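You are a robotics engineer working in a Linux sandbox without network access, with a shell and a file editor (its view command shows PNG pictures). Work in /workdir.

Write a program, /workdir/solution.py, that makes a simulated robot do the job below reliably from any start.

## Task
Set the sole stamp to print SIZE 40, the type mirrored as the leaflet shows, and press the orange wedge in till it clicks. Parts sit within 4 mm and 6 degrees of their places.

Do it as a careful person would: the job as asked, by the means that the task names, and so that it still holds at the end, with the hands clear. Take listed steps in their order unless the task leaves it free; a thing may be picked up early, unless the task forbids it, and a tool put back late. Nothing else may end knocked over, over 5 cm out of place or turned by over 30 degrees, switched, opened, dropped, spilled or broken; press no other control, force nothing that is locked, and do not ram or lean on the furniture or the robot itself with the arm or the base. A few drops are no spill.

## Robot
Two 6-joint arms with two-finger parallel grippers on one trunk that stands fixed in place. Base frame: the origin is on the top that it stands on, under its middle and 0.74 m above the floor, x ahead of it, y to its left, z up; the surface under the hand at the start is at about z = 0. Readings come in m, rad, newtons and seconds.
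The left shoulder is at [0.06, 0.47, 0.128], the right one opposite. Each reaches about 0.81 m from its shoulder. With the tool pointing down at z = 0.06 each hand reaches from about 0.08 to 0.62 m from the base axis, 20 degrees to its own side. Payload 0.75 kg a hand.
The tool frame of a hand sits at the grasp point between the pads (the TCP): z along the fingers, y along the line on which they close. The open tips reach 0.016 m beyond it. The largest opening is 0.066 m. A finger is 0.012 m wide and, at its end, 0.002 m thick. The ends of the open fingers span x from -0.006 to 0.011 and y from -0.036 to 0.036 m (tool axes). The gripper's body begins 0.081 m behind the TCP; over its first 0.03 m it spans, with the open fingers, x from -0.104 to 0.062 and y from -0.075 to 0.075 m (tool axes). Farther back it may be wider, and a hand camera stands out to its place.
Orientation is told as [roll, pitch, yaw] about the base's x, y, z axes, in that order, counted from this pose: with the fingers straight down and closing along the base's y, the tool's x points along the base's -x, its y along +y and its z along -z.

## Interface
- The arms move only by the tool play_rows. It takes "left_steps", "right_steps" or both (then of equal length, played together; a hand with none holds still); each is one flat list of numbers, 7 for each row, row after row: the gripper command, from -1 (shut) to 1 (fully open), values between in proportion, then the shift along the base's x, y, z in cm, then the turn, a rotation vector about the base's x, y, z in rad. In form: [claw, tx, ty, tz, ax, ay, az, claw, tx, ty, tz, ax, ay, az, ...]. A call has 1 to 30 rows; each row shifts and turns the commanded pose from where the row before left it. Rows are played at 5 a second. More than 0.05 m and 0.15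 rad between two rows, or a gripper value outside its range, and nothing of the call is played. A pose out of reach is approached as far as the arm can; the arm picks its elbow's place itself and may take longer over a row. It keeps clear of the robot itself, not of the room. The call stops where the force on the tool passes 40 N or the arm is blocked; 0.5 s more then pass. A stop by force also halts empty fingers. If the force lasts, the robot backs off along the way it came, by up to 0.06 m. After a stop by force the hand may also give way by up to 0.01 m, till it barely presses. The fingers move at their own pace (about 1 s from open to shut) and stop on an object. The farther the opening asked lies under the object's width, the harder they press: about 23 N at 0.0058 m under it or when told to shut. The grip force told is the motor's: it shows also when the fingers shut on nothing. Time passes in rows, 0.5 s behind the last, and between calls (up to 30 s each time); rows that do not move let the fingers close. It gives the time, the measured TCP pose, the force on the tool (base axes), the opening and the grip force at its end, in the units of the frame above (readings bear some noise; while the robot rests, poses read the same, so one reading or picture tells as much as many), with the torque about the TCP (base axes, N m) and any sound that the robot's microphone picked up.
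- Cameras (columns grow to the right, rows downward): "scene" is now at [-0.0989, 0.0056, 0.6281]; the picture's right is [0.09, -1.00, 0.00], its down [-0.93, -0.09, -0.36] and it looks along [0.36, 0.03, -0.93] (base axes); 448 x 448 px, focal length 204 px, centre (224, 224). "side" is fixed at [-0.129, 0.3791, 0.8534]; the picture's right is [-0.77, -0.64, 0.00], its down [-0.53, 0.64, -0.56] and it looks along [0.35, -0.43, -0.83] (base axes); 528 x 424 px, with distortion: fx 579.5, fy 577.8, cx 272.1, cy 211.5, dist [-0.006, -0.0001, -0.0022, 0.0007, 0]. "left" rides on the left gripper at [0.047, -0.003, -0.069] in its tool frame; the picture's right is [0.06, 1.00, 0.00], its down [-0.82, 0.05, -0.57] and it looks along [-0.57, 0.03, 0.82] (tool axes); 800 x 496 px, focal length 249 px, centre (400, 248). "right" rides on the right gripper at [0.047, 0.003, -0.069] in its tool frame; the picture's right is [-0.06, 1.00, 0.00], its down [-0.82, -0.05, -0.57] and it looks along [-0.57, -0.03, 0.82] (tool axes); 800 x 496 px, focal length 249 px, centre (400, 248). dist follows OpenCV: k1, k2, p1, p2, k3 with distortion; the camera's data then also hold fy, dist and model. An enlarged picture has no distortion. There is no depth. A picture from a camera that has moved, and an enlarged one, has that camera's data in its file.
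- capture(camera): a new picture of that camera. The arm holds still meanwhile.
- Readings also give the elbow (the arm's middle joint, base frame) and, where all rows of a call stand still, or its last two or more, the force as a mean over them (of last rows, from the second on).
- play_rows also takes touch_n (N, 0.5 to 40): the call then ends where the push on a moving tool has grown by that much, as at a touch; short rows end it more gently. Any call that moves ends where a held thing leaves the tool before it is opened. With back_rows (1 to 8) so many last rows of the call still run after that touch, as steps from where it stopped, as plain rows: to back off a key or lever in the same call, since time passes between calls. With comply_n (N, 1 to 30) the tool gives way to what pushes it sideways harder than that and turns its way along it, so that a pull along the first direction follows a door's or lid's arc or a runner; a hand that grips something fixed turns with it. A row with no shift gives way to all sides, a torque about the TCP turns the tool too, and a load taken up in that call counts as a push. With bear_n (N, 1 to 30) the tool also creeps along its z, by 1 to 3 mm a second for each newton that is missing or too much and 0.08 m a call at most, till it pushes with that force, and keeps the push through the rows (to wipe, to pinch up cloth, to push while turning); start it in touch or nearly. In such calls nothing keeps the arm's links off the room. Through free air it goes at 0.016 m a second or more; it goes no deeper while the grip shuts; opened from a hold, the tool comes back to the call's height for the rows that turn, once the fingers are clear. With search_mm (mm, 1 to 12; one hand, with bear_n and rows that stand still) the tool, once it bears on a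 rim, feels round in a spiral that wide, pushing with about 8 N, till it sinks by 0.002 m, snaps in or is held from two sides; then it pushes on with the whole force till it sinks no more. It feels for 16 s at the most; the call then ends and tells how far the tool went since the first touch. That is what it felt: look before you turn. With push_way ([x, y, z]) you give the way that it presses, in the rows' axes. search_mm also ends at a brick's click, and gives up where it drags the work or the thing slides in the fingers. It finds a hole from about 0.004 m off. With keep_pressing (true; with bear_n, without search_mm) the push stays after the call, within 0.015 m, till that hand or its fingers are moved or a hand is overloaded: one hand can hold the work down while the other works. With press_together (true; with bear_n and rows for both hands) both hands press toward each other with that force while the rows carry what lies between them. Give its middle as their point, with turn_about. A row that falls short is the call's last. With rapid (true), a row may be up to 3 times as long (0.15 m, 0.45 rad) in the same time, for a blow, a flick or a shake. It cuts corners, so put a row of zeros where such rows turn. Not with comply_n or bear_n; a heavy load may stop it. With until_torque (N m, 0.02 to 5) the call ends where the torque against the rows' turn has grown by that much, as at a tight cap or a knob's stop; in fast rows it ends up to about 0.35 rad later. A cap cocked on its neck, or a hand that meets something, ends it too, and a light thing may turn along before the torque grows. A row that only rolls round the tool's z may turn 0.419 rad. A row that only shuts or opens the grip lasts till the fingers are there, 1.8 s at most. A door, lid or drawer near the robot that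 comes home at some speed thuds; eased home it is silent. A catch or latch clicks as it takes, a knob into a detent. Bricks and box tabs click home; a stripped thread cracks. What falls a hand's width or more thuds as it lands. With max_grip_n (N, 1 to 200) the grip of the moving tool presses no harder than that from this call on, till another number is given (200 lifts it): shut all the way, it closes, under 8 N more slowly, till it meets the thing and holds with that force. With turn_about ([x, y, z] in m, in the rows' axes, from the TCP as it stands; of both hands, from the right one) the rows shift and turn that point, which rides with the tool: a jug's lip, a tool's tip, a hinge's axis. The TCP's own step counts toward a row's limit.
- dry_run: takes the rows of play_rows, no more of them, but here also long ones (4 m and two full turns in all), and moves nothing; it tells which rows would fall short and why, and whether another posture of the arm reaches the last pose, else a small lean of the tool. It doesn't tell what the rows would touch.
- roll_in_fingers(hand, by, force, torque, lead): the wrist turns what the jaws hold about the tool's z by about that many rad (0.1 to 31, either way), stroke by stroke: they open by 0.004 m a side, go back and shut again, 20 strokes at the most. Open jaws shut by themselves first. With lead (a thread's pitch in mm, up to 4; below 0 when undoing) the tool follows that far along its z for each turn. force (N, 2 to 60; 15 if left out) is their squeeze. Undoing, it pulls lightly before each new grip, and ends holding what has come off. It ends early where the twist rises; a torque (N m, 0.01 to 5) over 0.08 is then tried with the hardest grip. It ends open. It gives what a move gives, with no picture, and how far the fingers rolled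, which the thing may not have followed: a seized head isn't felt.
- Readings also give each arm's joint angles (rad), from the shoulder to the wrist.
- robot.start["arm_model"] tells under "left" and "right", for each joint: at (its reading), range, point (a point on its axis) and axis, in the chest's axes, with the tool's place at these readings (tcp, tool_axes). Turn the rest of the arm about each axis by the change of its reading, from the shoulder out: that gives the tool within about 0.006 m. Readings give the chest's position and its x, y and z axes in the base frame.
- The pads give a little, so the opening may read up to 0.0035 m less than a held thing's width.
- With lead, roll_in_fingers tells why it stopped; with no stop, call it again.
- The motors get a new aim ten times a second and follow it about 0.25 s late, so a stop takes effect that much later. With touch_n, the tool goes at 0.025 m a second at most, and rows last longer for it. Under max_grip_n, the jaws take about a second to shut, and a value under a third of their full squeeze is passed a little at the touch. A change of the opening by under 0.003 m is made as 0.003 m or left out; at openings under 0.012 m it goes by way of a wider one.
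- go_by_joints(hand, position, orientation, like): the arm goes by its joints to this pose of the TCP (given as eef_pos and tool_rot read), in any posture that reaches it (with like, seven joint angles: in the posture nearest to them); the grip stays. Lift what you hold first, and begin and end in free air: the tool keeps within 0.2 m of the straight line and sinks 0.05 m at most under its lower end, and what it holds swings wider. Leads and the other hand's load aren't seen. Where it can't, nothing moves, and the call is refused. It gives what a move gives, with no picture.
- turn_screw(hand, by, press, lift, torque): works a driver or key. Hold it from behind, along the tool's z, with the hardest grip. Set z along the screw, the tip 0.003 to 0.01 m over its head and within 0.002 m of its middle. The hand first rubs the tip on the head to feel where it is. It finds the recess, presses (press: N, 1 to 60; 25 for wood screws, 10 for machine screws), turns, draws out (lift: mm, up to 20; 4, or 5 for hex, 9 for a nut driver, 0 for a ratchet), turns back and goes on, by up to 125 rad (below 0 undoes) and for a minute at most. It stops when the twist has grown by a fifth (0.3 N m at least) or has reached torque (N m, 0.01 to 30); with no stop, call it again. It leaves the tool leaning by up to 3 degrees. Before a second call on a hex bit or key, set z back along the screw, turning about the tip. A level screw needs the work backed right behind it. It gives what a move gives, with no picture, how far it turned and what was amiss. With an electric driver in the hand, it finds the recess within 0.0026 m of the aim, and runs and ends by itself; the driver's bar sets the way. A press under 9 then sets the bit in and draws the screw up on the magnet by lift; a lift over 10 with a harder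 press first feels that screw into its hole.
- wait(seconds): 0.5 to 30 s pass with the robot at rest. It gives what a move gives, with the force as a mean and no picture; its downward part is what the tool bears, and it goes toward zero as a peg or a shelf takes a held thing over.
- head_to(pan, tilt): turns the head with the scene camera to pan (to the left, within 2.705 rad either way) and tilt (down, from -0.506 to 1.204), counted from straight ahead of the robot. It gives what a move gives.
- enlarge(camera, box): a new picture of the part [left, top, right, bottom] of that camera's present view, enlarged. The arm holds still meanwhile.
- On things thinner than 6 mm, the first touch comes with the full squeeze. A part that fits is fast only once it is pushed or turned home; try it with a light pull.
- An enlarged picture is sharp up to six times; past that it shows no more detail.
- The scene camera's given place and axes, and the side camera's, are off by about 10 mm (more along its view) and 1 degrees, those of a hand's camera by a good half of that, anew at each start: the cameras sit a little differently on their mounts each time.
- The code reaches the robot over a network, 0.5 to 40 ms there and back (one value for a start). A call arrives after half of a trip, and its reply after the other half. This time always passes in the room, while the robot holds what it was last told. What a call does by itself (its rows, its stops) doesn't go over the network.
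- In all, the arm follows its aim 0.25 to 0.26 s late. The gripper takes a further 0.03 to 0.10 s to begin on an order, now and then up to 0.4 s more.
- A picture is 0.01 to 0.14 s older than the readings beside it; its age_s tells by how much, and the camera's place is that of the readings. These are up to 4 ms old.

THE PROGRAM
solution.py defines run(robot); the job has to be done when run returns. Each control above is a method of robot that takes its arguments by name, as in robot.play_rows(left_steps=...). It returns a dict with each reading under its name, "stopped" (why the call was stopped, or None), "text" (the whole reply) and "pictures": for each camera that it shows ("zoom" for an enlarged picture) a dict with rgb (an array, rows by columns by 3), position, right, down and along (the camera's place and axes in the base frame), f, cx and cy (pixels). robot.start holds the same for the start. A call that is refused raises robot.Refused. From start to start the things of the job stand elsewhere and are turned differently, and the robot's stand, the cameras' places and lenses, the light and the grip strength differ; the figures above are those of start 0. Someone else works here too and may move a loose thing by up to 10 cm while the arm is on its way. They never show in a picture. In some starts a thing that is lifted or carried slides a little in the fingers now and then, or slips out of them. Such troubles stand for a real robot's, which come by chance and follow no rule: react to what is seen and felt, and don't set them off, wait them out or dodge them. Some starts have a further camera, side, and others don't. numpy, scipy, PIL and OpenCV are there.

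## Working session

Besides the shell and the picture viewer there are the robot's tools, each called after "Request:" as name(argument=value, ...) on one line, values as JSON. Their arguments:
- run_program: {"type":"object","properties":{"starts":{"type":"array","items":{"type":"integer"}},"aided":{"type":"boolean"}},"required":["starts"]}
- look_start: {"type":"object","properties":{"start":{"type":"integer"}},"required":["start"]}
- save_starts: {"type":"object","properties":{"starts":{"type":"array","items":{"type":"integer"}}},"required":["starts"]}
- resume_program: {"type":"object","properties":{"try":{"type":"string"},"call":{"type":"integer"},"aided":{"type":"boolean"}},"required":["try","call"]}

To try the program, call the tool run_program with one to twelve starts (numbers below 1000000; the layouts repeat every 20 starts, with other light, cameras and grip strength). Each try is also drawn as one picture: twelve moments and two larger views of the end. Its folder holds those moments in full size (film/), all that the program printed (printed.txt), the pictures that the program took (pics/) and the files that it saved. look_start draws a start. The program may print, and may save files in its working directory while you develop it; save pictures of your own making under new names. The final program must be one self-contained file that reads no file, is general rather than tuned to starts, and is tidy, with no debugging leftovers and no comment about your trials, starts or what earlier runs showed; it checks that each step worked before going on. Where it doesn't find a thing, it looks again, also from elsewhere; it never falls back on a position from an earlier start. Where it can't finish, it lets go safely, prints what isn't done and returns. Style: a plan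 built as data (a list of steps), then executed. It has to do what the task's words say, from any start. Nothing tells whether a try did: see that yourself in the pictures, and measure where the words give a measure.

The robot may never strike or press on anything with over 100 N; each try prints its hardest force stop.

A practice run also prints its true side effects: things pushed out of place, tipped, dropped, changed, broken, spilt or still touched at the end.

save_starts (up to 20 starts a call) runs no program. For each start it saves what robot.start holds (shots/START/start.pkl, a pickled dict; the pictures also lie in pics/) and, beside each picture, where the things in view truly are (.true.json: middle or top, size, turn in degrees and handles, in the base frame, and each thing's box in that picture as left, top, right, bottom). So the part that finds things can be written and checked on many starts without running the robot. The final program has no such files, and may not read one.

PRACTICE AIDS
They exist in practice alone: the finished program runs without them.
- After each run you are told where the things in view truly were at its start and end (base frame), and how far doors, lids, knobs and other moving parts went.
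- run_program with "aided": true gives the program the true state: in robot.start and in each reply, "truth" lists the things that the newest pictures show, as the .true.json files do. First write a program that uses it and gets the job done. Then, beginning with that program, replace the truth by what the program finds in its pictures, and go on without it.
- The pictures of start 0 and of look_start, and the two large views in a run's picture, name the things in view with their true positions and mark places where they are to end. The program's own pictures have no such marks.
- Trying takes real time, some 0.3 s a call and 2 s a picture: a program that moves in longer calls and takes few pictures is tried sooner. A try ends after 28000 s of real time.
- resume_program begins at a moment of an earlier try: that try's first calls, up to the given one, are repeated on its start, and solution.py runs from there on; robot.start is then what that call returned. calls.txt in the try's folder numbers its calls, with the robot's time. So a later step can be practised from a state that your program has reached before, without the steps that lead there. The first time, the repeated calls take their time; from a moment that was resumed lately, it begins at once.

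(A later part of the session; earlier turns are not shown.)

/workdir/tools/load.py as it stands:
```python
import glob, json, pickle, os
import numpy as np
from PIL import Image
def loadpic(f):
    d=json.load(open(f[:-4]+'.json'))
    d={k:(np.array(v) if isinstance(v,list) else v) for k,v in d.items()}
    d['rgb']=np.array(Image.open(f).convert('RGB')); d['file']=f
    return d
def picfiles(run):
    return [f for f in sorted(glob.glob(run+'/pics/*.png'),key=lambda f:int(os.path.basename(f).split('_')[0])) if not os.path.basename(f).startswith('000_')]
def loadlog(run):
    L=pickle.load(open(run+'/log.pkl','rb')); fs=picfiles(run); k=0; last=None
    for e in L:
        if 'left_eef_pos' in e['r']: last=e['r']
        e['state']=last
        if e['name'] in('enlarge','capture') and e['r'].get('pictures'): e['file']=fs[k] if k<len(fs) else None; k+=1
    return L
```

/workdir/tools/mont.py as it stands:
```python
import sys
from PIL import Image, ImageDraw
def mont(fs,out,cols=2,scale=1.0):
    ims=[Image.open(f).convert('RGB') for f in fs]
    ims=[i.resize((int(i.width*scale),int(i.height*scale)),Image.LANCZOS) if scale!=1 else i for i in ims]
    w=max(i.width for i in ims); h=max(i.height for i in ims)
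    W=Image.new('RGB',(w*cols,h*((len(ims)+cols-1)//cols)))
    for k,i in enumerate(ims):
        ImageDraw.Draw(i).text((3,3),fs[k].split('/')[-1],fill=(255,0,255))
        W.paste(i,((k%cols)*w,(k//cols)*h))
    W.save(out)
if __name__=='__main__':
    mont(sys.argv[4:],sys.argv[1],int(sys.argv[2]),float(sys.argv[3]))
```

```bash
cd /workdir && cat src/c_edges.py src/e_landmarks.py src/f_pieces.py
```

```text
# ---------------------------------------------------------------- fitting models to pictures

def camera_pose(picture):
    axes = np.column_stack([picture["right"], picture["down"], picture["along"]])
    return pose(Rotation.from_matrix(axes).as_matrix(), picture["position"])


class Shot:
    """A picture with its pinhole camera, and the bodies that may cover parts of it."""

    def __init__(self, picture, camera=None, covers=()):
        self.camera = camera_pose(picture) if camera is None else camera
        self.covers = list(covers)
        self.f = float(picture["f"])
        self.centre = np.array([picture["cx"], picture["cy"]], float) - 0.5
        self.rgb = cv2.GaussianBlur(np.asarray(picture["rgb"], np.float32), (0, 0), 0.7)
        self.log = np.log(self.rgb + 8)
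        self.size = np.array(self.rgb.shape[1::-1])

    @property
    def eye(self):
        return self.camera[:3, 3]

    def project(self, points):
        local = (np.asarray(points) - self.eye) @ self.camera[:3, :3]
        return local[..., :2] / np.maximum(local[..., 2:], 1e-3) * self.f + self.centre

    def rays(self, pixels):
        flat = (np.asarray(pixels, float) - self.centre) / self.f
        return np.concatenate([flat, np.ones_like(flat[..., :1])], axis=-1) @ self.camera[:3, :3].T

    def on_level(self, pixels, height):
        rays = self.rays(pixels)
        return self.eye + rays * (height - self.eye[2]) / np.minimum(rays[..., 2:], -1e-3)

    def scale_at(self, point):
        """Pixels to a metre at that point."""
        return self.f / max((point - self.eye) @ self.camera[:3, 2], 1e-3)

    def inside(self, pixels, border=3):
        return np.all((pixels > border) & (pixels < self.size - 1 - border), axis=-1)

    def silhouette(self, solids, T, grow=0.0):
        """The mask of what these solids cover, grown by so many metres."""
        mask = np.zeros(self.size[::-1], np.uint8)
        width = int(2 * grow * self.scale_at(T[:3, 3]) + 0.5)
        for solid in solids:
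            pixels = np.clip(self.project(apply(T, solid.corners)), -1e4, 1e4)
            hull = cv2.convexHull(np.round(16 * pixels).astype(np.int32))
            cv2.fillConvexPoly(mask, hull, 1, shift=4)
            if width:
                cv2.polylines(mask, [hull], True, 1, min(width, 200), shift=4)
        return mask > 0

    def shows(self, points, others=()):
        seen = self.inside(self.project(points))
        for solid, T, margin in self.covers + list(others):
            back = inv(T)
            seen &= ~solid.hides(apply(back, self.eye), apply(back, points), margin)
        return seen


def enlarged(robot, name, lens, camera, point, zoom, covers=()):
    """An enlarged shot round a point; lens is any whole picture of that camera."""
    local = apply(inv(camera), point)
    size = np.array(np.shape(lens["rgb"])[1::-1])
    half = size / (2 * zoom)
    middle = np.clip(local[:2] / local[2] * lens["f"] + (lens["cx"], lens["cy"]), half, size - half)
    reply = robot.enlarge(camera=name, box=[float(v) for v in (*(middle - half), *(middle + half))])
    return Shot(reply["pictures"]["zoom"], camera, covers)


def sample(image, pixels):
    """Values of an image at a two-dimensional array of pixels."""
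    return cv2.remap(image, pixels.astype(np.float32), None, cv2.INTER_LINEAR,
                     borderMode=cv2.BORDER_REPLICATE)


class Outline:
    """Points along those edges of a model that a shot shows."""

    def __init__(self, shot, model, T, others=(), count=260):
        lines = model.lines(apply(inv(T), shot.eye))
        ends = np.array([line[:2] for line in lines])
        lengths = np.linalg.norm(np.diff(shot.project(apply(T, ends)), axis=1)[:, 0], axis=1)
        lengths = np.minimum(lengths, 900)
        numbers = np.maximum((lengths / max(lengths.sum() / count, 2.0)).astype(int), lengths > 5)
        line = np.repeat(np.arange(len(lines)), numbers)
        along = np.concatenate([(np.arange(n) + 1) / (n + 1) for n in numbers])
        points = ends[line, 0] + (ends[line, 1] - ends[line, 0]) * along[:, None]
        self.expected = len(points)
        keep = shot.shows(apply(T, points), others) if len(points) else np.zeros(0, bool)
        self.line, self.points = line[keep], points[keep]
        self.tangents = unit(ends[:, 1] - ends[:, 0])[self.line]
        self.outward = np.array([item[2] for item in lines], float)[self.line]
        self.cues = np.array([(0, 0, 0) if item[3] is None else item[3] for item in lines],
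                             np.float32)[self.line]
        self.shot = shot

    def pixels(self, T):
        """The points in the picture, and the outward normals of their edges."""
        def place(points):
            return self.shot.project(apply(T, points))
        at = place(self.points)
        way = unit(place(self.points + 1e-4 * self.tangents) - at)
        normals = np.column_stack([-way[:, 1], way[:, 0]])
        flip = np.sum(normals * (place(self.points + 1e-4 * self.outward) - at), axis=1) < 0
        return at, np.where(flip[:, None], -normals, normals)

    def strength(self, steps):
        """From 0 to 1: how well colour steps (points, any, 3) agree with the cues."""
        cued = -np.einsum("nsc,nc->ns", steps, self.cues)
        value = np.where(self.cues.any(axis=1)[:, None], cued, np.linalg.norm(steps, axis=2))
        return np.maximum(value, 0) / (np.maximum(value, 0) + 0.12)

    def trace(self, T, reach):
        """Where each point's edge lies in the picture, within reach pixels of the model's."""
        at, normals = self.pixels(T)
        offsets = np.arange(-int(reach) - 3, int(reach) + 4, dtype=float)
        grid = at[:, None] + normals[:, None] * offsets[None, :, None]
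        sideways = np.column_stack([normals[:, 1], -normals[:, 0]])[:, None]
        spread = 2.0 if np.ptp(at, axis=0).max() > 90 else 1.0
        profile = sum(sample(self.shot.rgb, grid + k * spread * sideways) for k in (-1, 0, 1)) / 3
        slope = profile[:, 2:] - profile[:, :-2]
        logs = np.log(profile + 8)
        strength = self.strength(logs[:, 2:] - logs[:, :-2])
        sharp = np.linalg.norm(slope, axis=2)
        peak = (sharp[:, 1:-1] >= sharp[:, 2:]) & (sharp[:, 1:-1] > sharp[:, :-2])
        strength = np.maximum.reduce([strength[:, 1:-1], strength[:, 2:], strength[:, :-2]]) * peak
        offsets = offsets[2:-2]
        best = np.argmax(strength ** 2 * np.exp(-(offsets / reach) ** 2), axis=1)
        rows = np.arange(len(at))
        before, top, after = (sharp[rows, best + k] for k in range(3))
        fine = np.clip(0.5 * (before - after) / np.minimum(before - 2 * top + after, -1e-6), -1, 1)
        return at + normals * (offsets[best] + fine)[:, None], normals, strength[rows, best]


@dataclass
class Fit:
    T: np.ndarray
    support: float = 0.0
    seen: float = 0.0
    stretch: float = 1.0
    covariance: np.ndarray = None


def stiffness(shift, turn):
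    """The weights of a prior with these spreads (each one value or three, in base axes)."""
    return np.diag(1 / np.r_[np.broadcast_to(shift, 3), np.broadcast_to(turn, 3)])


def stretched(T, factor):
    return T @ np.diag([factor, 1, 1, 1])


def refine(shot, model, T, prior, reaches=(6, 4, 3, 2, 2), others=(), stretchy=False, anchor=None):
    """Move a model from T on, held to anchor by the prior, till its edges lie on the picture's."""
    anchor = T if anchor is None else anchor
    factor = 1.0
    hold = np.zeros((7, 7))
    hold[:6, :6], hold[6, 6] = prior.T @ prior, 1 / (0.25 if stretchy else 1e-5) ** 2
    for reach in reaches:
        outline = Outline(shot, model, T, others)
        if len(outline.points) < 12:
            return Fit(T)
        targets, normals, strength = outline.trace(stretched(T, factor), reach)
        trust = np.clip((strength - 0.2) / 0.4, 0, 1) / np.sqrt(np.bincount(outline.line)[outline.line])
        for _ in range(3):
            points = apply(stretched(T, factor), outline.points)
            local = (points - shot.eye) @ shot.camera[:3, :3]
            miss = np.sum((shot.project(points) - targets) * normals, axis=1)
            inward = -np.sum(normals * local[:, :2], axis=1) / local[:, 2]
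            pull = np.column_stack([normals, inward]) * shot.f / local[:, 2:] @ shot.camera[:3, :3].T
            J = np.column_stack([pull, np.cross(points - T[:3, 3], pull),
                                 pull @ T[:3, 0] * outline.points[:, 0]])
            weight = trust / (1 + (miss / (0.3 * reach)) ** 2) ** 2 / 0.5 ** 2
            normal = J.T @ (J * weight[:, None]) + hold
            away = np.r_[difference(T, anchor), factor - 1]
            step = -np.linalg.solve(normal, J.T @ (weight * miss) + hold @ away)
            T, factor = nudged(T, step[:6]), factor + step[6]
    miss = np.sum((outline.pixels(stretched(T, factor))[0] - targets) * normals, axis=1)
    tolerance = max(0.7, 0.12 * MM * shot.scale_at(T[:3, 3]))
    found = np.clip((strength - 0.15) / 0.25, 0, 1) * np.exp(-0.5 * (miss / tolerance) ** 2)
    return Fit(T, float(found.mean()), len(found) / outline.expected, factor, np.linalg.inv(normal)[:6, :6])


def sweep(shot, model, T, radius, turn, zoom, others=(), keep=3):
    """The poses near T, up to radius aside, at which a model's edges meet most colour steps."""
    outline = Outline(shot, model, T, others, count=130)
    if len(outline.points) < 12:
        return []
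    at, normals = outline.pixels(T)
    span = radius * shot.scale_at(T[:3, 3])
    extent = np.ptp(at, axis=0).max() / 2
    cell = max(1.5, span / 16, extent / 70)
    blurred = cv2.GaussianBlur(shot.log, (0, 0), 0.6 * cell)
    ticks = np.arange(-np.ceil(span / cell), np.ceil(span / cell) + 1) * cell
    shifts = np.stack(np.meshgrid(ticks, ticks), axis=-1).reshape(-1, 2)
    middle = apply(T, outline.points.mean(axis=0))
    sight = middle - shot.eye

    def steps_of(limit):
        n = min(int(limit * extent / (2 * cell) + 0.5), 2)
        return np.linspace(-limit, limit, 2 * n + 1) if n else [0.0]

    found = []
    for spin, farther in itertools.product(steps_of(turn), steps_of(zoom)):
        moved = pose(rot(unit(sight) * spin), middle + sight * farther) @ pose(p=-middle) @ T
        at, normals = outline.pixels(moved)
        grid = at[:, None] + shifts[None]
        step = cell * normals[:, None]
        strength = outline.strength(sample(blurred, grid + step) - sample(blurred, grid - step))
        score = (strength ** 2).mean(axis=0).reshape(len(ticks), -1).astype(np.float32)
        peaks = np.flatnonzero(score == cv2.dilate(score, np.ones((3, 3))))
        found += [(score.flat[k], shifts[k], moved) for k in peaks]
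    chosen = []
    for _, shift, moved in sorted(found, key=lambda item: -item[0]):
        if all(norm(shift - other) > 2.5 * cell for other, _ in chosen):
            chosen.append((shift, moved))
            if len(chosen) == keep:
                break
    centre = shot.project(middle)
    return [(pose(turn_onto(sight, shot.rays(centre + shift)), shot.eye) @ pose(p=-shot.eye) @ moved, cell)
            for shift, moved in chosen]


def locate(shot, model, T, prior, radius, turn=3 * DEG, zoom=0.04, others=(), keep=3):
    """The best fit of a model that is expected within radius of T."""
    best = Fit(T)
    for start, cell in sweep(shot, model, T, radius, turn, zoom, others, keep):
        wide = max(3.0 * cell, 5)
        fit = refine(shot, model, start, prior, (wide, wide, 0.6 * wide, 0.3 * wide + 1.5, 2.5, 2),
                     others, anchor=T)
        if fit.support > best.support:
            best = fit
        if best.support > 0.8:
            break
    return best


# ---------------------------------------------------------------- colours and landmarks

def hues(shot):
    """Masks of what is brass, orange, brown and dark grey in a shot."""
    level = shot.log.mean(axis=2)
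    pale = (np.ptp(shot.log, axis=2) < 0.3) & (level > np.percentile(level, 60))
    white = np.median(shot.log[pale], axis=0) if pale.mean() > 0.02 else np.full(3, level.max())
    red, green, blue = cv2.GaussianBlur(shot.log - white, (0, 0), 0.7).transpose(2, 0, 1)
    orange = red - green > 0.46
    brass = ~orange & (green - blue > 0.22 + 0.8 * (red - green))
    brown = ~orange & ~brass & (red - blue > 0.27)
    table_level = max(0, np.median(green[brown]) + 0.8) if brown.mean() > 0.3 else 0
    grey = (red - blue < 0.2) & (green < table_level - 0.36)
    return {"brass": brass, "orange": orange, "brown": brown, "grey": grey}


def morph(mask, operation, width):
    size = 2 * int(width / 2) + 1
    kernel = cv2.getStructuringElement(cv2.MORPH_ELLIPSE, (size, size))
    return cv2.morphologyEx(mask.astype(np.uint8), operation, kernel) > 0


def slabs(shot, mask, height, size):
    """Level poses, turned every way that fits, of the blobs that are about as large as this rectangle."""
    scale = shot.scale_at(shot.on_level(shot.centre, 0))
    mask = morph(morph(mask, cv2.MORPH_CLOSE, 0.012 * scale), cv2.MORPH_OPEN, 0.02 * scale)
    for contour in cv2.findContours(mask.astype(np.uint8), cv2.RETR_LIST, cv2.CHAIN_APPROX_NONE)[0]:
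        middle, sides, degrees = cv2.minAreaRect(shot.on_level(contour[:, 0], height)[:, :2].astype(np.float32))
        for quarter in range(4):
            if np.abs(np.roll(sides, quarter) - size).max() < 0.04:
                yield level_pose(*middle, height, (degrees + 90 * quarter) * DEG)


LEVEL_PRIOR = stiffness((0.03, 0.03, 0.015), (1.5 * DEG, 1.5 * DEG, 10 * DEG))


def find_slabs(shot, model, mask, size):
    """The fits of a holder or a board in a shot, best first."""
    fits = [locate(shot, model, T, LEVEL_PRIOR, 0.02, 6 * DEG, keep=2)
            for T in slabs(shot, mask, model.height, size)]
    kept = []
    for fit in sorted(fits, key=lambda fit: -fit.support):
        if fit.support > 0.5 and all(norm(fit.T[:2, 3] - other.T[:2, 3]) > 0.05 for other in kept):
            kept.append(fit)
    return kept


def find_leaflet(shot):
    """The leaflet's fit, from a search of the table's far half for its outline."""
    blurred = cv2.GaussianBlur(shot.log.mean(axis=2), (0, 0), 2)
    slope = np.dstack([cv2.Sobel(blurred, cv2.CV_32F, *order) / 8 for order in ((1, 0), (0, 1))])
    places = np.mgrid[0.2:0.65:0.008, -0.3:0.3:0.008, 0:1].reshape(3, -1).T
    outline = Outline(shot, LEAFLET, level_pose(0.4, 0, 0, -90 * DEG), count=60)
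    starts = []
    for yaw in np.arange(-125, -54, 2.5) * DEG:
        normals = outline.pixels(level_pose(0.4, 0, 0, yaw))[1]
        points = outline.points @ rot(Z * yaw).T
        steps = np.abs(np.einsum("psc,sc->ps", sample(slope, shot.project(places[:, None] + points)), normals))
        scores = (steps / (steps + 0.03)).mean(axis=1)
        starts.append((scores.max(), level_pose(*places[scores.argmax()], yaw)))
    fits = [refine(shot, LEAFLET, T, LEVEL_PRIOR, (8, 6, 4, 3, 2))
            for _, T in sorted(starts, key=lambda start: -start[0])[:4]]
    return max(fits, key=lambda fit: fit.support)


# ---------------------------------------------------------------- telling the pieces apart

@dataclass
class Reading:
    """One way to understand what a shot shows: this part at this pose."""

    part: Part
    T: np.ndarray
    score: float


KINDS = {"brass": [part for part in PARTS.values() if len(part.strokes)],
         "orange": [PARTS["wedge"]], "grey": [PARTS["spacer"]]}
BLANKS = {"brass": [Body(block((-half, -11, -13), (half, 11, 13)).corners, BRASS) for half in (6, 7.8, 9.6)],
          "orange": [Body(PARTS["wedge"].corners * (1, 1, end), ORANGE) for end in (1, -1)],
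          "grey": [Body(PARTS["spacer"].solids[0].corners, None)]}
QUARTER_TURNS = sorted((pose(np.round(R)) for R in Rotation.create_group("O").as_matrix()), key=np.trace)[::-1]
LEVELS = (0, BOARD.height, HOLDER.height - HOLDER.slot[2], HOLDER.tab.high[2] + HOLDER.height, HOLDER.height)


def kind_of(part):
    return next(kind for kind, parts in KINDS.items() if part in parts)


def upward(T):
    """The signed axis of a block that points up most nearly."""
    k = np.argmax(np.abs(T[2, :3]))
    return np.eye(3)[k] * np.sign(T[2, k])


def lean(T):
    return angle(T[:3, :3] @ upward(T), Z)


def levelled(T):
    return pose(turn_onto(T[:3, :3] @ upward(T), Z) @ T[:3, :3], T[:3, 3])


def lowest(solid, T):
    return apply(T, solid.corners)[:, 2].min()


def alike(part, A, B, within=25 * DEG):
    """Whether two poses turn a part the same way, as far as that can matter."""
    relative = A[:3, :3].T @ B[:3, :3]
    sideways = abs(relative[0, 0]) if part.two_way else relative[0, 0]
    return min(sideways, relative[2, 2]) > np.cos(within)


def come_to_rest(solid, T, eye, floor):
    """T moved along the line of sight to the lowest level on which the solid can lie."""
    sight = T[:3, 3] - eye
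    for level in LEVELS:
        resting = shifted(T, sight * (level - lowest(solid, T)) / sight[2])
        inner = apply(resting, solid.corners * (1 - 3 * MM / solid.high))
        if np.all(floor(inner) < inner[:, 2]):
            break
    return resting


def leaning(T, floor):
    """T as it would lean on a step of the floor beside it, or None where the floor is even."""
    ring = np.array([rot(Z * a) @ X for a in np.arange(0, 360, 15) * DEG])
    rise = floor(T[:3, 3] + 18 * MM * ring) @ ring
    return nudged(T, np.r_[0, 0, 0, unit(np.cross(rise, Z)) * 20 * DEG]) if norm(rise) > 5 * MM else None


def rest_prior(tilt=1 * DEG):
    return stiffness((0.02, 0.02, 2 * MM), (tilt, tilt, 20 * DEG))


def glyph_mismatch(shot, part, T, others=()):
    """How badly the dark marks on a type's faces agree with its glyph, from 0 to 1."""
    eye = apply(inv(T), shot.eye)
    grid = np.mgrid[-1:1:21j, -1:1:21j].reshape(2, -1).T
    wrong = total = 1e-9
    for axis in range(3):
        side = np.sign(eye[axis])
        points = np.insert(grid, axis, side, axis=1) * (part.size / 2 - 1.3 * MM * (np.arange(3) != axis))
        sight = unit(eye - points.mean(axis=0))
        shown = shot.shows(apply(T, points), others)
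        if side * sight[axis] < 0.2 or shown.sum() < 40:
            continue
        points = points[shown]
        level = sample(shot.log, shot.project(apply(T, points))[None])[0, :, :2].mean(axis=1)
        dark = np.clip((np.percentile(level, 80) - level - 0.15) / 0.35, 0, 1)
        expected = np.zeros(len(points))
        if axis == 2 and side > 0:
            flat = [p - (p @ sight)[..., None] * sight for p in (points, *part.strokes.transpose(1, 0, 2))]
            blur = 0.3 * MM + 1.5 / shot.scale_at(T[:3, 3])
            expected = np.clip(0.5 + (part.STROKE - segment_distance(*flat).min(axis=1)) / blur, 0, 1)
        weight = 1.0 if axis == 2 else 0.4
        wrong += weight * np.sum((dark - expected) ** 2)
        total += weight * len(points)
    return wrong / total


def read_box(shot, kind, size, T, prior, others=()):
    """The readings, best first, of a block of about this size at T."""
    found = []
    step = np.clip(1.2 * MM * shot.scale_at(T[:3, 3]), 2.5, 7)
    for part in KINDS[kind]:
        tried = []
        for quarter in QUARTER_TURNS:
            start = T @ quarter
            fits = np.abs(np.abs(quarter[:3, :3]) @ part.size - size).max() < 3.2 * MM
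            if fits and not any(alike(part, start, other) for other in tried):
                tried.append(start)
                fit = refine(shot, part, start, prior, (step, 0.6 * step, 2), others)
                marks = glyph_mismatch(shot, part, fit.T, others) if kind == "brass" else 0
                found.append(Reading(part, fit.T, fit.support - 2 * marks))
    return sorted(found, key=lambda reading: -reading.score)


def silhouette_starts(shot, kind, votes, point):
    """Blocks near a point, lying every way, whose silhouettes gather most votes."""
    zoom, centre = 1.2 / MM / shot.scale_at(point), shot.project(point)
    patch = cv2.warpAffine(votes, np.column_stack([zoom * np.eye(2), 48 - zoom * centre]), (97, 97))
    starts = []
    for R in (np.eye(3), rot(X * np.pi / 2), rot(Y * np.pi / 2)):
        tried = []
        for blank, yaw in itertools.product(BLANKS[kind], np.arange(0, 180, 10) * DEG):
            T = pose(rot(Z * yaw) @ R, point)
            corners = 16 * (zoom * (shot.project(apply(T, blank.corners)) - centre) + 30)
            template = cv2.fillConvexPoly(np.zeros((61, 61), np.float32),
                                          cv2.convexHull(corners.astype(np.int32)), 1, shift=4)
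            _, score, _, where = cv2.minMaxLoc(cv2.matchTemplate(patch, template, cv2.TM_CCORR))
            T[:3, 3] = shot.on_level(centre + (np.array(where) - 18) / zoom, point[2])
            tried.append((score, yaw, blank, T))
        kept = []
        for start in sorted(tried, key=lambda start: -start[0]):
            if len(kept) < 4 and all(abs(wrap(2 * (start[1] - other[1]))) > 30 * DEG for other in kept):
                kept.append(start)
        starts += kept
    best = max(start[0] for start in starts)
    return [(blank, T) for score, _, blank, T in starts if score > 0.7 * best]


def read_blob(shot, kind, votes, point, floor, others=()):
    """The readings, best first, of the piece that a blob of votes round a point shows."""
    step = np.clip(2.5 * MM * shot.scale_at(point), 4, 14)
    boxes = []
    for blank, flat in silhouette_starts(shot, kind, votes, point):
        for T, tilt in ((flat, 1 * DEG), (leaning(flat, floor), 12 * DEG)):
            if T is not None:
                fit = refine(shot, blank, come_to_rest(blank, T, shot.eye, floor), rest_prior(tilt),
                             (step, step, 0.6 * step, 0.4 * step, 2), others, stretchy=kind == "brass")
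                if T is flat or lean(fit.T) > 8 * DEG:
                    boxes.append((fit.support, 2 * blank.high * (fit.stretch, 1, 1), tilt,
                                  come_to_rest(blank, fit.T, shot.eye, floor)))
    found, tried = [], []
    for support, size, tilt, T in sorted(boxes, key=lambda box: -box[0]):
        shape = T[:3, :3] * size @ T[:3, :3].T
        if support > 0.3 and len(tried) < 3 and all(np.abs(shape - other).max() > 1.2 * MM for other in tried):
            tried.append(shape)
            found += read_box(shot, kind, size, T, rest_prior(tilt), others)
    for reading in found:
        reading.score -= 0.08 * (lean(reading.T) > 6 * DEG)
    return sorted(found, key=lambda reading: -reading.score)


def thickest(shot, mask, least=3.3 * MM):
    """The point over the table at which a mask is thickest, or None where it is too thin for a piece."""
    depth = cv2.distanceTransform(np.pad(mask, 1).astype(np.uint8), cv2.DIST_L2, 3)[1:-1, 1:-1]
    _, radius, _, pixel = cv2.minMaxLoc(depth)
    point = shot.on_level(np.array(pixel), 0.015)
    return point if radius > least * shot.scale_at(point) else None


def piece_masks(shot, point):
    """The masks of the three kinds of piece, with the glyphs filled in at the scale of that point."""
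    masks = hues(shot)
    masks["brass"] = morph(masks["brass"], cv2.MORPH_CLOSE, 4 * MM * shot.scale_at(point))
    return {kind: masks[kind] for kind in KINDS}


def specks(mask, area):
    """The mask without its blobs of more than this area."""
    _, labels, stats, _ = cv2.connectedComponentsWithStats(morph(mask, cv2.MORPH_OPEN, 3).astype(np.uint8))
    return (labels > 0) & (stats[labels, cv2.CC_STAT_AREA] < area)


def seems_there(shot, masks, piece):
    """Whether a piece's upper face shows in its colour, or lies outside the shot."""
    up = upward(piece.T)
    points = (box_corners(-piece.model.size, piece.model.size) * (1 - abs(up)) / 5 + up * piece.model.size / 2)
    pixels = shot.project(apply(piece.T, points))
    mask = masks[kind_of(piece.model)].astype(np.float32)
    return not shot.inside(pixels).all() or sample(mask, pixels[None]).mean() > 0.55
```

```bash
cd /workdir && cat exp/rec.py exp/dbg.py exp/e4.py tools/build.sh tools/calls.py; ls runs runs/008_start6
```

```text
import pickle as _pickle
class Recorder:
    def __init__(s,robot):
        s._r=robot; s.start=robot.start; s.Refused=robot.Refused; s.log=[]; s.tag=None; s._add('start',{},robot.start)
    def _add(s,name,kw,r):
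        d={k:v for k,v in r.items() if k!='pictures'}
        d['pictures']={c:{k:v for k,v in p.items() if k!='rgb'} for c,p in r.get('pictures',{}).items()}
        s.log.append(dict(n=len(s.log),name=name,kw=kw,r=d,tag=s.tag))
    def __getattr__(s,name):
        f=getattr(s._r,name)
        def call(**kw):
            r=f(**kw); s._add(name,kw,r); return r
        return call
    def save(s,**extra):
        _pickle.dump(s.log,open('log.pkl','wb'))
        if extra: _pickle.dump(extra,open('extra.pkl','wb'))


import time as _time, traceback as _tb
np.set_printoptions(precision=1,suppress=True,linewidth=220)
_REC=[None]; _LINES=[]
def _say(*a):
    _LINES.append(f'[{len(_REC[0].log)-1}] '+' '.join(str(x) for x in a))
def _rel(T): return f'{T[:3,3]/MM} up{upward(T).astype(int)} lean{lean(T)/DEG:.1f} hd{heading(T)/DEG:.1f}'
def _rd(r): return f'{r.part.name}:{"xyz"[np.abs(upward(r.T)).argmax()]}{int(upward(r.T).sum()):+d}={r.score:.2f}'
def _pc(p): return f'{p.model.name} {_rel(p.T)} '+' '.join(_rd(r) for r in sorted(p.readings,key=lambda r:-r.score)[:3])
def _hook(cls,name,after=None,before=None):
    f=getattr(cls,name)
    def g(self,*a,**k):
        if before: before(self,*a,**k)
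        r=f(self,*a,**k)
        if after: after(self,r,*a,**k)
        return r
    setattr(cls,name,g)
_hook(Calibration,'add',lambda s,r,v,t,sh,fit:_say('sight',getattr(v,'side','head'),type(t.model).__name__ if t else 'fingers',f'{fit.support:.2f} {fit.seen:.2f}',(difference(fit.T,t.T if t else v.T))*1000))
_hook(Calibration,'solve',lambda s,r:_LINES.__setitem__(-1,_LINES[-1]+f' chi {r:.1f}'))
_hook(Observer,'calibrate',lambda s,r:[_say('errors',v.errors*1000) for v in s.arms+[s.head]]+[_say('holder',_rel(s.world.holder.T))])
_hook(Observer,'survey',lambda s,r:[_say('  survey',_pc(p),s.world.sure_of(p)) for p in s.world.pieces])
_hook(Observer,'search',None,lambda s,n:_say('SEARCH',n))
_hook(Observer,'inspect',None,lambda s,p:_say('inspect',p.model.name))
_B={}
_hook(Observer,'examine',lambda s,r,a,p:_say('examined',_pc(p),'moved',difference(p.T,_B['T'])*1000,('inholder '+_rel(shifted(s.world.in_holder(p),-X*place_of(p.model.name)))) if p in s.world.in_slot() and p.model.name in ROW else ''),lambda s,a,p:_B.update(T=p.T))
_hook(World,'move_holder',None,lambda s,T:_say('  holder moved',difference(T,s.holder.T)*1000))
_hook(Planner,'next_grip',lambda s,g:_say('PLAN',s.part.name,g.arm.side,'slot' if g.into_slot else 'down '+_rel(g.target),f'pitch {angle((s.piece.T@g.hold)[:3,2],-Z)/DEG:.0f} tip',apply(g.hold,FINGERTIP)/MM,f'open {g.opening/MM:.0f} cost {g.cost/MM:.1f}'))
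_hook(Observer,'refit_load',lambda s,r,sh,a,p,h:_say('  load',difference(inv(r),inv(h))*1000,f'gap {a.gap/MM:.1f}'))
def _gl(s,r,goal,step=0,free=True):
    if not free: _say('  contact glide miss',s.miss(goal)*1000,'F',np.array(s.reply[s.side+'_ft_force']))
_hook(Arm,'glide',_gl)
_hook(Arm,'settle',lambda s,r,goal,*a,**k:_say('  settled',s.miss(goal)*1000))
_hook(Arm,'open_to',lambda s,r,o:_say(f'  gap {s.gap/MM:.1f} asked {o/MM:.0f} force',s.reply[s.side+'_grip_force']))
def _pl(s,r,*a,**k):
    extra=[l for l in s.reply['text'].split('\n') if not l.startswith(('left_','right_','clock','chest','head'))]
    extra=[l for l in extra if l.strip() and not l.startswith('Played')]
    if extra and (s.reply.get('sound') or s.reply.get('sounds') or any('short' in l or 'sound' in l.lower() for l in extra)): _say('  TEXT',extra)
_hook(Arm,'play',_pl)
_TI=Trouble.__init__
def _ti(self,*a): _say('TROUBLE',*a); _TI(self,*a)
Trouble.__init__=_ti
def _finish(robot):
    open('trace.txt','w').write('\n'.join(_LINES)+'\n'); robot.save()
def run(robot):
    robot=_REC[0]=Recorder(robot); t0=_time.process_time()
    try:
        job=Job(robot); job.calibrate(); job.survey()
        for name in ROW:
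            job.set_part(name); print(name,'set',len(robot.log),round(_time.process_time()-t0))
        w=job.world; p=w.piece('wedge'); G=Planner(w,job.arms,p); g=min(G.seats,key=lambda g:g.cost); arm=g.arm
        hold=pose(g.hold[:3,:3],Z*0.017-g.hold[:3,:3]@FINGERTIP); arm.opening=0.0
        job.travel(arm,raised(p.T@hold,height=0.08)); arm.settle(shifted(p.T@hold,5*MM*Z))
        for f in (6,12,20,30):
            r=robot.play_rows(**{arm.side+'_steps':[-1,0,0,0,0,0,0]*12},bear_n=f); arm.read(r)
            print(f,arm.miss(p.T@hold)*1000,[l for l in r['text'].split('\n') if not l.startswith(('left_','right_','chest','head'))],r[arm.side+'_ft_force'])
        print(r.keys())
        arm.forget_aim(); arm.glide(raised(arm.T,height=0.085)); arm.open_to(0.04); job.examine(arm,p)
        job.park(arm)
    except Exception: _tb.print_exc(); print(_tb.format_exc()[-1500:])
    finally: _finish(robot)
#!/bin/sh
cd /workdir; if [ -z "$1" ]; then cat src/*.py > solution.py; else cat src/*.py exp/rec.py exp/dbg.py exp/$1.py > solution.py; fi; python3 -c "import solution" && wc -l solution.py
import sys; sys.path.insert(0,'/workdir/tools')
from load import *
L=loadlog(sys.argv[1]); np.set_printoptions(precision=1,suppress=True,linewidth=200)
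for e in L[int(sys.argv[2]):int(sys.argv[3])+1]:
    r=e['r']; k=[k for k in e['kw'] if k.endswith('_steps')]
    if k:
        h=k[0][:-6]; rows=np.array(e['kw'][k[0]]).reshape(-1,7)
        print(e['n'],h,len(rows),'rows g%.2f'%rows[0,0],'sum',rows[:,1:4].sum(0)*10,'pos',1000*np.array(r[h+'_eef_pos']),'gap %.1f'%(1000*r[h+'_finger_gap']),r[h+'_grip_force'],'F',np.array(r[h+'_ft_force']),'t',r['clock'],r['stopped'] or '',{k:v for k,v in r.items() if 'sound' in k} or '')
    else: print(e['n'],e['name'],e.get('file'))
if len(sys.argv)>4: print(L[int(sys.argv[3])]['r']['text'],L[int(sys.argv[3])]['r'].keys())
runs:
002_start0
003_start0
004_start0
005_start0
005_start5
006_start0
006_start1
006_start11
006_start4
007_start0
008_start6

runs/008_start6:
calls.txt
film
film.png
log.pkl
pics
printed.txt
solution.py
trace.txt
```

```bash
cd /workdir && cat runs/008_start6/trace.txt | cut -c1-220; python3 tools/calls.py runs/008_start6 44 60 t; cat tools/load.py tools/sub.py
```

```text
[5] sight head Holder 0.91 1.00 [0. 0. 0. 0. 0. 0.]
[5] sight head Board 0.79 1.00 [0. 0. 0. 0. 0. 0.]
[5] sight head Board 0.76 1.00 [0. 0. 0. 0. 0. 0.] chi 1.2
[6]   gap 42.8 asked 43 force 0.0
[7] sight left fingers 0.98 0.99 [ 2.2 -0.4  4.9 -4.6  0.9  0.7] chi 1.2
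[10] sight left Board 0.90 0.89 [-10.1   6.8  -2.4  27.6  -2.1   0.2] chi 1.3
[14] sight left Board 0.93 0.92 [-0.8  1.9  0.   9.8  2.   0.3] chi 1.3
[16] sight left Holder 0.88 1.00 [-2.4  0.2  2.2  1.9 -8.1  0.7] chi 1.3
[19] sight left Holder 0.92 0.98 [  0.4   0.4   0.9   0.6 -19.7   3.7] chi 2.1
[22] sight left Holder 0.84 0.93 [ 0.2  0.1 -0.4  4.5 -0.2 -0.5] chi 2.2
[23]   gap 42.8 asked 43 force 0.0
[24] sight right fingers 0.98 0.97 [ 2.1  7.9  2.5  6.   4.7 10.3] chi 2.2
[28] sight right Board 0.92 0.91 [ 1.1  1.  -2.1 -7.2  2.  34.8] chi 2.2
[32] sight right Board 0.90 0.84 [ 0.9  0.8  0.   6.2 -4.8  0.9] chi 2.2
[34] sight right Holder 0.83 0.94 [-0.5  0.7  1.9  9.3 -8.1 -5.5] chi 2.2
[37] sight right Holder 0.91 1.00 [  0.1   0.1   0.4  -2.3 -19.2   2.7] chi 2.2
[39] sight right Holder 0.92 1.00 [-0.1  0.5  0.1 -5.  -9.8  1.7] chi 2.2
[39] errors [ 12.   -1.  -10.8 -30.4  -9.6  22.7  11.5  -2.8   2.2   0.3   4.9  -2.3   0.1   1.6]
[39] errors [-11.   -3.6  -8.1   7.5   5.1  18.1  12.1  -2.2   2.4  -7.2   2.7   3.2  -3.4   9.1]
[39] errors [-8.5  0.8  0.   9.6 -0.1 -5. ]
[39] holder [306.8   5.4  26. ] up[0 0 1] lean0.0 hd83.9
[45]   survey Z [ 227.5 -148.8    5.4] up[1 0 0] lean0.6 hd-78.4 Z:x+1=0.73 E:x-1=0.44 S:x+1=0.37 True
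[45]   survey R [ 380.3 -221.9   19.9] up[0 0 1] lean1.1 hd-90.7 R:z+1=0.85 R:z+1=0.84 R:y-1=0.51 True
[45]   survey S [ 422.6 -256.    20. ] up[0 0 1] lean0.8 hd34.1 S:z+1=0.84 0:z+1=0.43 Z:y+1=0.43 True
[45]   survey E [ 405.5 -302.    20.2] up[0 0 1] lean0.7 hd147.3 E:z+1=0.80 L:z+1=0.58 3:x-1=0.38 True
[45]   survey L [ 307.3 -221.    20.8] up[0 0 1] lean0.9 hd-90.4 L:z+1=0.87 L:z-1=0.49 L:z-1=0.49 True
[45]   survey I [ 344.1 -165.5   20.5] up[0 0 1] lean0.7 hd86.1 I:z+1=0.79 I:z+1=0.79 7:z+1=0.43 True
[45]   survey 3 [309.8 272.8  19.7] up[0 0 1] lean1.0 hd-90.5 3:z+1=0.90 3:z+1=0.61 3:z-1=0.47 True
[45]   survey 4 [362.9 334.9   7.6] up[-1  0  0] lean0.6 hd-21.9 4:x-1=0.90 4:x+1=0.90 4:x-1=0.90 True
[45]   survey 0 [422.2 212.5  20.1] up[0 0 1] lean1.0 hd141.1 0:z+1=0.89 0:y+1=0.45 S:y+1=0.38 True
[45]   survey 7 [381.4 218.4  20.7] up[0 0 1] lean1.4 hd-90.2 7:z+1=0.87 7:y+1=0.54 7:y-1=0.54 True
[45]   survey wedge [274.3 203.6  15.1] up[-1  0  0] lean0.6 hd153.2 wedge:x-1=0.93 wedge:z+1=0.43 wedge:x+1=0.43 True
[45]   survey spacer [373.5 354.1  11.3] up[0 0 1] lean0.2 hd100.2 spacer:z+1=0.94 spacer:y-1=0.90 spacer:y+1=0.79 False
[45] PLAN 0 left slot pitch 1 tip [0. 0. 3.] open 36 cost 0.2
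[47] examined 0 [422.4 212.4  20.4] up[0 0 1] lean0.3 hd141.6 0:z+1=0.78 0:z-1=-0.09 S:z+1=-0.10 moved [ 0.2 -0.2  0.3 -6.3 18.3  8.9] 
[50]   settled [-0.7  0.9  0.1  0.8  6.4  4. ]
[51]   contact glide miss [-1.   0.5  0.  -1.   2.9  4.5] F [ 1.1 -0.8  2.8]
[51]   settled [-1.   0.5  0.  -1.   2.9  4.5]
[52]   gap 21.2 asked 0 force 30.0
[56]   load [-0.5  0.1 -0.6 -8.6  3.6 -2. ] gap 21.2
[56]   holder moved [ 0.2  0.2 -0.6  3.3 -1.   2.1]
[59] TROUBLE the left arm stopped: stopped in row 1 (left hand): the held thing left the tool; the commanded pose is now the measured one
44 enlarge runs/008_start6/pics/059_zoom.png
45 enlarge runs/008_start6/pics/061_zoom.png
46 left 23 rows g0.09 sum [ 213.2 -220.4 -196.4] pos [424.2 212.4  74.6] gap 36.0 0.1 F [-4.4  3.9  0.9] t 155.2  
47 enlarge runs/008_start6/pics/064_zoom.png
48 left 5 rows g0.09 sum [ -4.    6.5 -23.4] pos [419.9 213.3  54.3] gap 36.0 0.0 F [-0.3 -1.2  2.9] t 157.9  
49 left 2 rows g0.09 sum [ 4.6 -2.   8.7] pos [420.9 214.1  55.9] gap 36.0 0.1 F [-4.2  2.1 -2.3] t 158.8  
50 left 2 rows g0.09 sum [-5.4 -2.4  1.1] pos [420.8 214.1  55.6] gap 36.0 0.1 F [ 6.5 -3.9 -1.5] t 159.7  
51 left 6 rows g0.09 sum [ -1.    0.1 -26.3] pos [420.3 213.7  38.5] gap 36.0 0.1 F [ 1.1 -0.8  2.8] t 161.5  
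52 left 2 rows g-1.00 sum [0. 0. 0.] pos [420.1 213.7  37.8] gap 21.2 30.0 F [1.3 0.6 4.9] t 162.6  
53 left 11 rows g-1.00 sum [ 4.4  1.2 67.6] pos [419.4 213.7  89.6] gap 21.2 30.2 F [ 1.1 -0.7 -5.2] t 165.3  
54 left 30 rows g-1.00 sum [-117.  -245.6   -0.6] pos [309.1 -29.3  96.8] gap 21.2 30.0 F [-6.5 13.7 -3.2] t 171.9  
55 left 4 rows g-1.00 sum [-8.7 -7.3 -0.6] pos [300.7 -36.7  96.1] gap 21.2 29.5 F [-5.7 14.8 -3.2] t 173.3  
56 enlarge runs/008_start6/pics/074_zoom.png
57 left 7 rows g-1.00 sum [ -1.3  -0.6 -38.4] pos [298.8 -39.4  62.1] gap 21.2 30.2 F [0.1 0.8 1.5] t 175.3  
58 left 2 rows g-1.00 sum [ 7.6  3.2 12.3] pos [301.6 -36.7  61.8] gap 13.7 0.1 F [  3.8 -10.8   0.8] t 176.3  
59 left 2 rows g-1.00 sum [-7.7 -3.7  0.2] pos [301.3 -36.9  61.9] gap 0.0 23.3 F [ 0.4 -1.4 -0.5] t 177.1 stopped in row 1 (left hand): the held thing left the tool; the commanded pose is now the measured one 
import glob, json, pickle, os
import numpy as np
from PIL import Image
def loadpic(f):
    d=json.load(open(f[:-4]+'.json'))
    d={k:(np.array(v) if isinstance(v,list) else v) for k,v in d.items()}
    d['rgb']=np.array(Image.open(f).convert('RGB')); d['file']=f
    return d
def picfiles(run):
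    return [f for f in sorted(glob.glob(run+'/pics/*.png'),key=lambda f:int(os.path.basename(f).split('_')[0])) if not os.path.basename(f).startswith('000_')]
def loadlog(run):
    L=pickle.load(open(run+'/log.pkl','rb')); fs=picfiles(run); k=0; last=None
    for e in L:
        if 'left_eef_pos' in e['r']: last=e['r']
        e['state']=last
        if e['name'] in('enlarge','capture') and e['r'].get('pictures'): e['file']=fs[k] if k<len(fs) else None; k+=1
    return L
def sub(f,a,b,n=1):
    f='/workdir/'+f; s=open(f).read(); assert s.count(a)==n,(f,a,s.count(a)); open(f,'w').write(s.replace(a,b))Traceback (most recent call last):
  File "/workdir/tools/calls.py", line 10, in <module>
    if len(sys.argv)>4: print(L[int(sys.argv[3])]['r']['text'],L[int(sys.argv[3])]['r'].keys())
                              ~^^^^^^^^^^^^^^^^^^
IndexError: list index out of range
```

View /workdir/runs/008_start6/film.png

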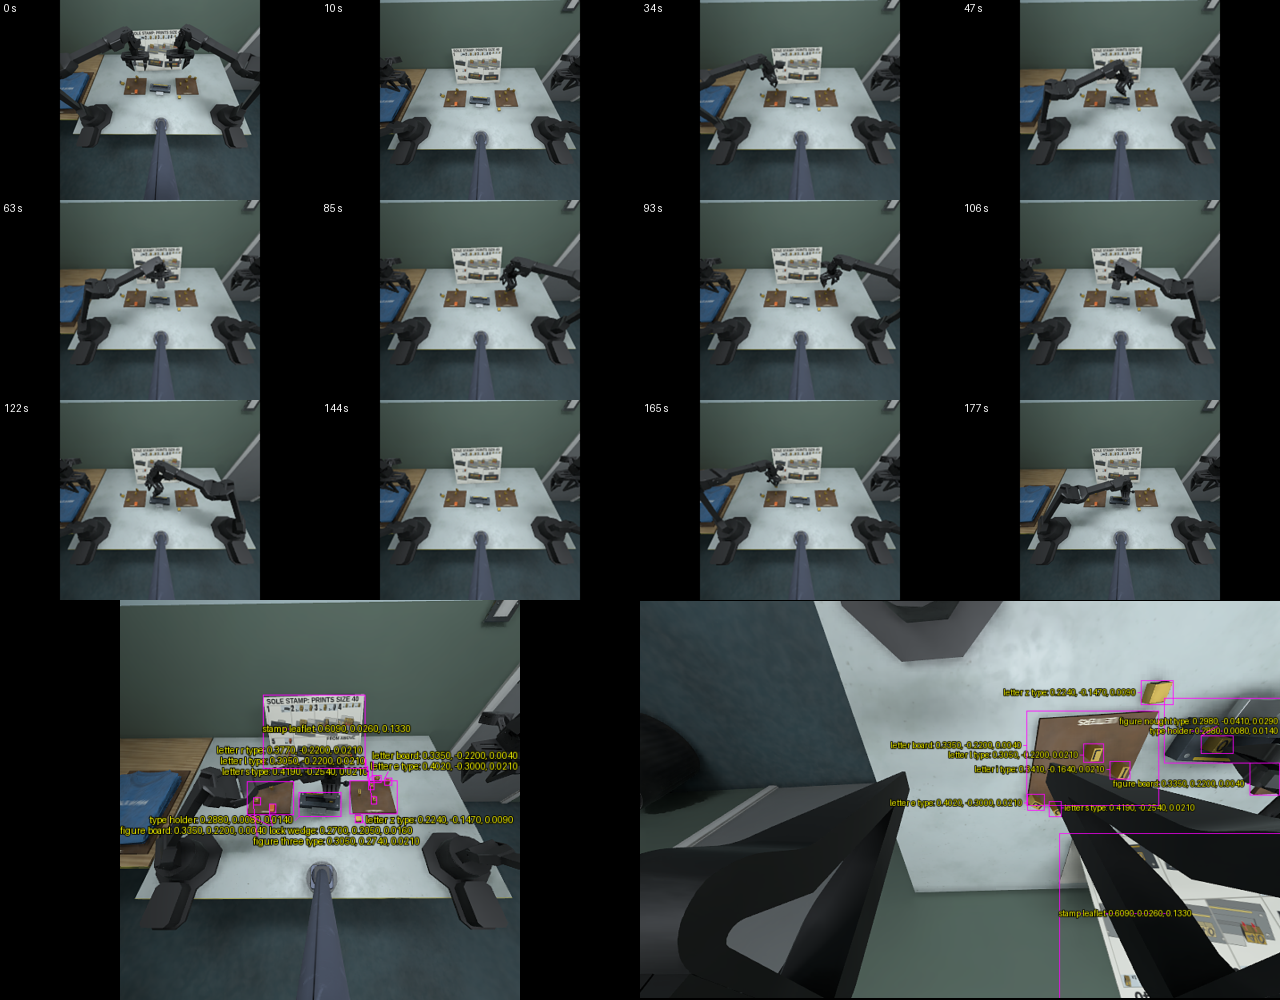

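```bash
cd /workdir && ls runs/00[2-4]*/pics | head -60; cat layouts.txt | head -40
```

```text
runs/002_start0/pics:
000_left.json
000_left.png
000_right.json
000_right.png
000_scene.json
000_scene.png
000_side.json
000_side.png
004_scene.json
004_scene.png
005_zoom.json
005_zoom.png
006_zoom.json
006_zoom.png
007_zoom.json
007_zoom.png
008_zoom.json
008_zoom.png
009_zoom.json
009_zoom.png
011_right.json
011_right.png
012_zoom.json
012_zoom.png

runs/003_start0/pics:
000_left.json
000_left.png
000_right.json
000_right.png
000_scene.json
000_scene.png
000_side.json
000_side.png
003_right.json
003_right.png
004_zoom.json
004_zoom.png
005_zoom.json
005_zoom.png
008_right.json
008_right.png
009_zoom.json
009_zoom.png
011_right.json
011_right.png
012_zoom.json
012_zoom.png
015_right.json
015_right.png
016_zoom.json
016_zoom.png
018_right.json
018_right.png
019_zoom.json
019_zoom.png
021_right.json
021_right.png
022_zoom.json
--- 0 ['left', 'right', 'scene', 'side']
  figure board         [0.235, 0.22, 0.004] [0.18, 0.17, 0.008] -90.0 0 [0.0, 0.008] 
  figure four type     [0.272, 0.352, 0.013] [0.019, 0.022, 0.026] -26.0 0 [0.0, 0.026] 
  figure nought type   [0.317, 0.337, 0.008] [0.015, 0.022, 0.026] 158.0 90 [0.0, 0.015] 
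  figure seven type    [0.277, 0.22, 0.021] [0.012, 0.022, 0.026] -90.0 0 [0.008, 0.034] 
  figure three type    [0.205, 0.274, 0.021] [0.02, 0.022, 0.026] -90.0 0 [0.008, 0.034] 
  letter board         [0.235, -0.22, 0.004] [0.18, 0.17, 0.008] -90.0 0 [0.0, 0.008] 
  letter e type        [0.269, -0.257, 0.021] [0.014, 0.022, 0.026] -38.0 0 [0.008, 0.034] 
  letter i type        [0.273, -0.114, 0.006] [0.011, 0.022, 0.026] -82.0 90 [0.0, 0.011] 
  letter l type        [0.205, -0.22, 0.021] [0.013, 0.022, 0.026] -90.0 0 [0.008, 0.034] 
  letter r type        [0.277, -0.22, 0.021] [0.018, 0.022, 0.026] -90.0 0 [0.008, 0.034] 
  letter s type        [0.232, -0.171, 0.021] [0.016, 0.022, 0.026] -139.0 0 [0.008, 0.034] 
  letter z type        [0.318, -0.286, 0.021] [0.017, 0.022, 0.026] -66.0 0 [0.008, 0.034] 
  lock wedge           [0.313, 0.164, 0.016] [0.016, 0.022, 0.034] -11.0 90 [0.008, 0.024] 
  stamp leaflet        [0.499, 0.051, 0.133] [0.42, 0.193, 0.265] -81.0 0 [0.0, 0.265] 
  type holder          [0.247, 0.021, 0.014] [0.17, 0.094, 0.028] -174.0 0 [0.0, 0.028] 
  type spacer          [0.238, 0.239, 0.02] [0.01, 0.022, 0.023] -95.0 0 [0.008, 0.031] 
--- 1 ['left', 'right', 'scene', 'side']
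  figure board         [0.235, 0.22, 0.004] [0.18, 0.17, 0.008] -90.0 0 [0.0, 0.008] 
  figure four type     [0.198, 0.337, 0.013] [0.019, 0.022, 0.026] 10.0 0 [0.0, 0.026] 
  figure nought type   [0.302, 0.168, 0.021] [0.015, 0.022, 0.026] -45.0 0 [0.008, 0.034] 
  figure seven type    [0.277, 0.22, 0.021] [0.012, 0.022, 0.026] -90.0 0 [0.008, 0.034] 
  figure three type    [0.205, 0.274, 0.021] [0.02, 0.022, 0.026] -90.0 0 [0.008, 0.034] 
  letter board         [0.235, -0.22, 0.004] [0.18, 0.17, 0.008] -90.0 0 [0.0, 0.008] 
  letter e type        [0.219, -0.179, 0.021] [0.014, 0.022, 0.026] 87.0 0 [0.008, 0.034] 
  letter i type        [0.325, -0.342, 0.011] [0.011, 0.022, 0.026] 10.0 90 [0.0, 0.022] 
  letter l type        [0.205, -0.22, 0.021] [0.013, 0.022, 0.026] -90.0 0 [0.008, 0.034] 
  letter r type        [0.277, -0.22, 0.021] [0.018, 0.022, 0.026] -90.0 0 [0.008, 0.034] 
  letter s type        [0.16, -0.26, 0.021] [0.016, 0.022, 0.026] 177.0 0 [0.008, 0.034] 
  letter z type        [0.2, -0.1, 0.011] [0.017, 0.022, 0.026] 171.0 90 [0.0, 0.022] 
  lock wedge           [0.142, 0.226, 0.014] [0.016, 0.022, 0.034] -180.0 109 [0.0, 0.027] 
  stamp leaflet        [0.471, -0.075, 0.133] [0.42, 0.193, 0.265] -89.0 0 [0.0, 0.265] 
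  type holder          [0.268, 0.001, 0.014] [0.17, 0.094, 0.028] -96.0 0 [0.0, 0.028] 
  type spacer          [0.245, 0.288, 0.02] [0.01, 0.022, 0.023] -89.0 0 [0.008, 0.031] 
--- 2 ['left', 'right', 'scene', 'side']
  figure board         [0.235, 0.22, 0.004] [0.18, 0.17, 0.008] -90.0 0 [0.0, 0.008] 
  figure four type     [0.247, 0.309, 0.021] [0.019, 0.022, 0.026] -116.0 0 [0.008, 0.034] 
  figure nought type   [0.298, 0.251, 0.021] [0.015, 0.022, 0.026] 38.0 0 [0.008, 0.034] 
  figure seven type    [0.277, 0.22, 0.021] [0.012, 0.022, 0.026] -90.0 0 [0.008, 0.034] 
  figure three type    [0.205, 0.274, 0.021] [0.02, 0.022, 0.026] -90.0 0 [0.008, 0.034] 
```

View /workdir/runs/002_start0/pics/005_zoom.png

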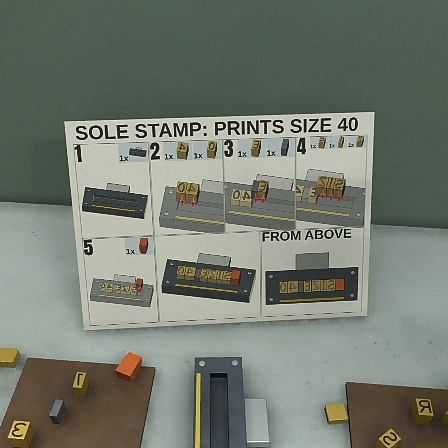

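```bash
cd /workdir && cat runs/002_start0/calls.txt | head -20; python3 tools/mont.py /tmp/m.png 3 1 runs/002_start0/pics/00[5-9]_zoom.png runs/002_start0/pics/012_zoom.png
```

```text
1 1.4 s play_rows
2 3.3 s play_rows
3 4.6 s head_to
4 4.6 s capture
5 4.6 s enlarge
6 4.6 s enlarge
7 4.7 s enlarge
8 4.7 s enlarge
9 4.7 s enlarge
10 7.1 s play_rows
11 7.1 s capture
12 7.2 s enlarge
```

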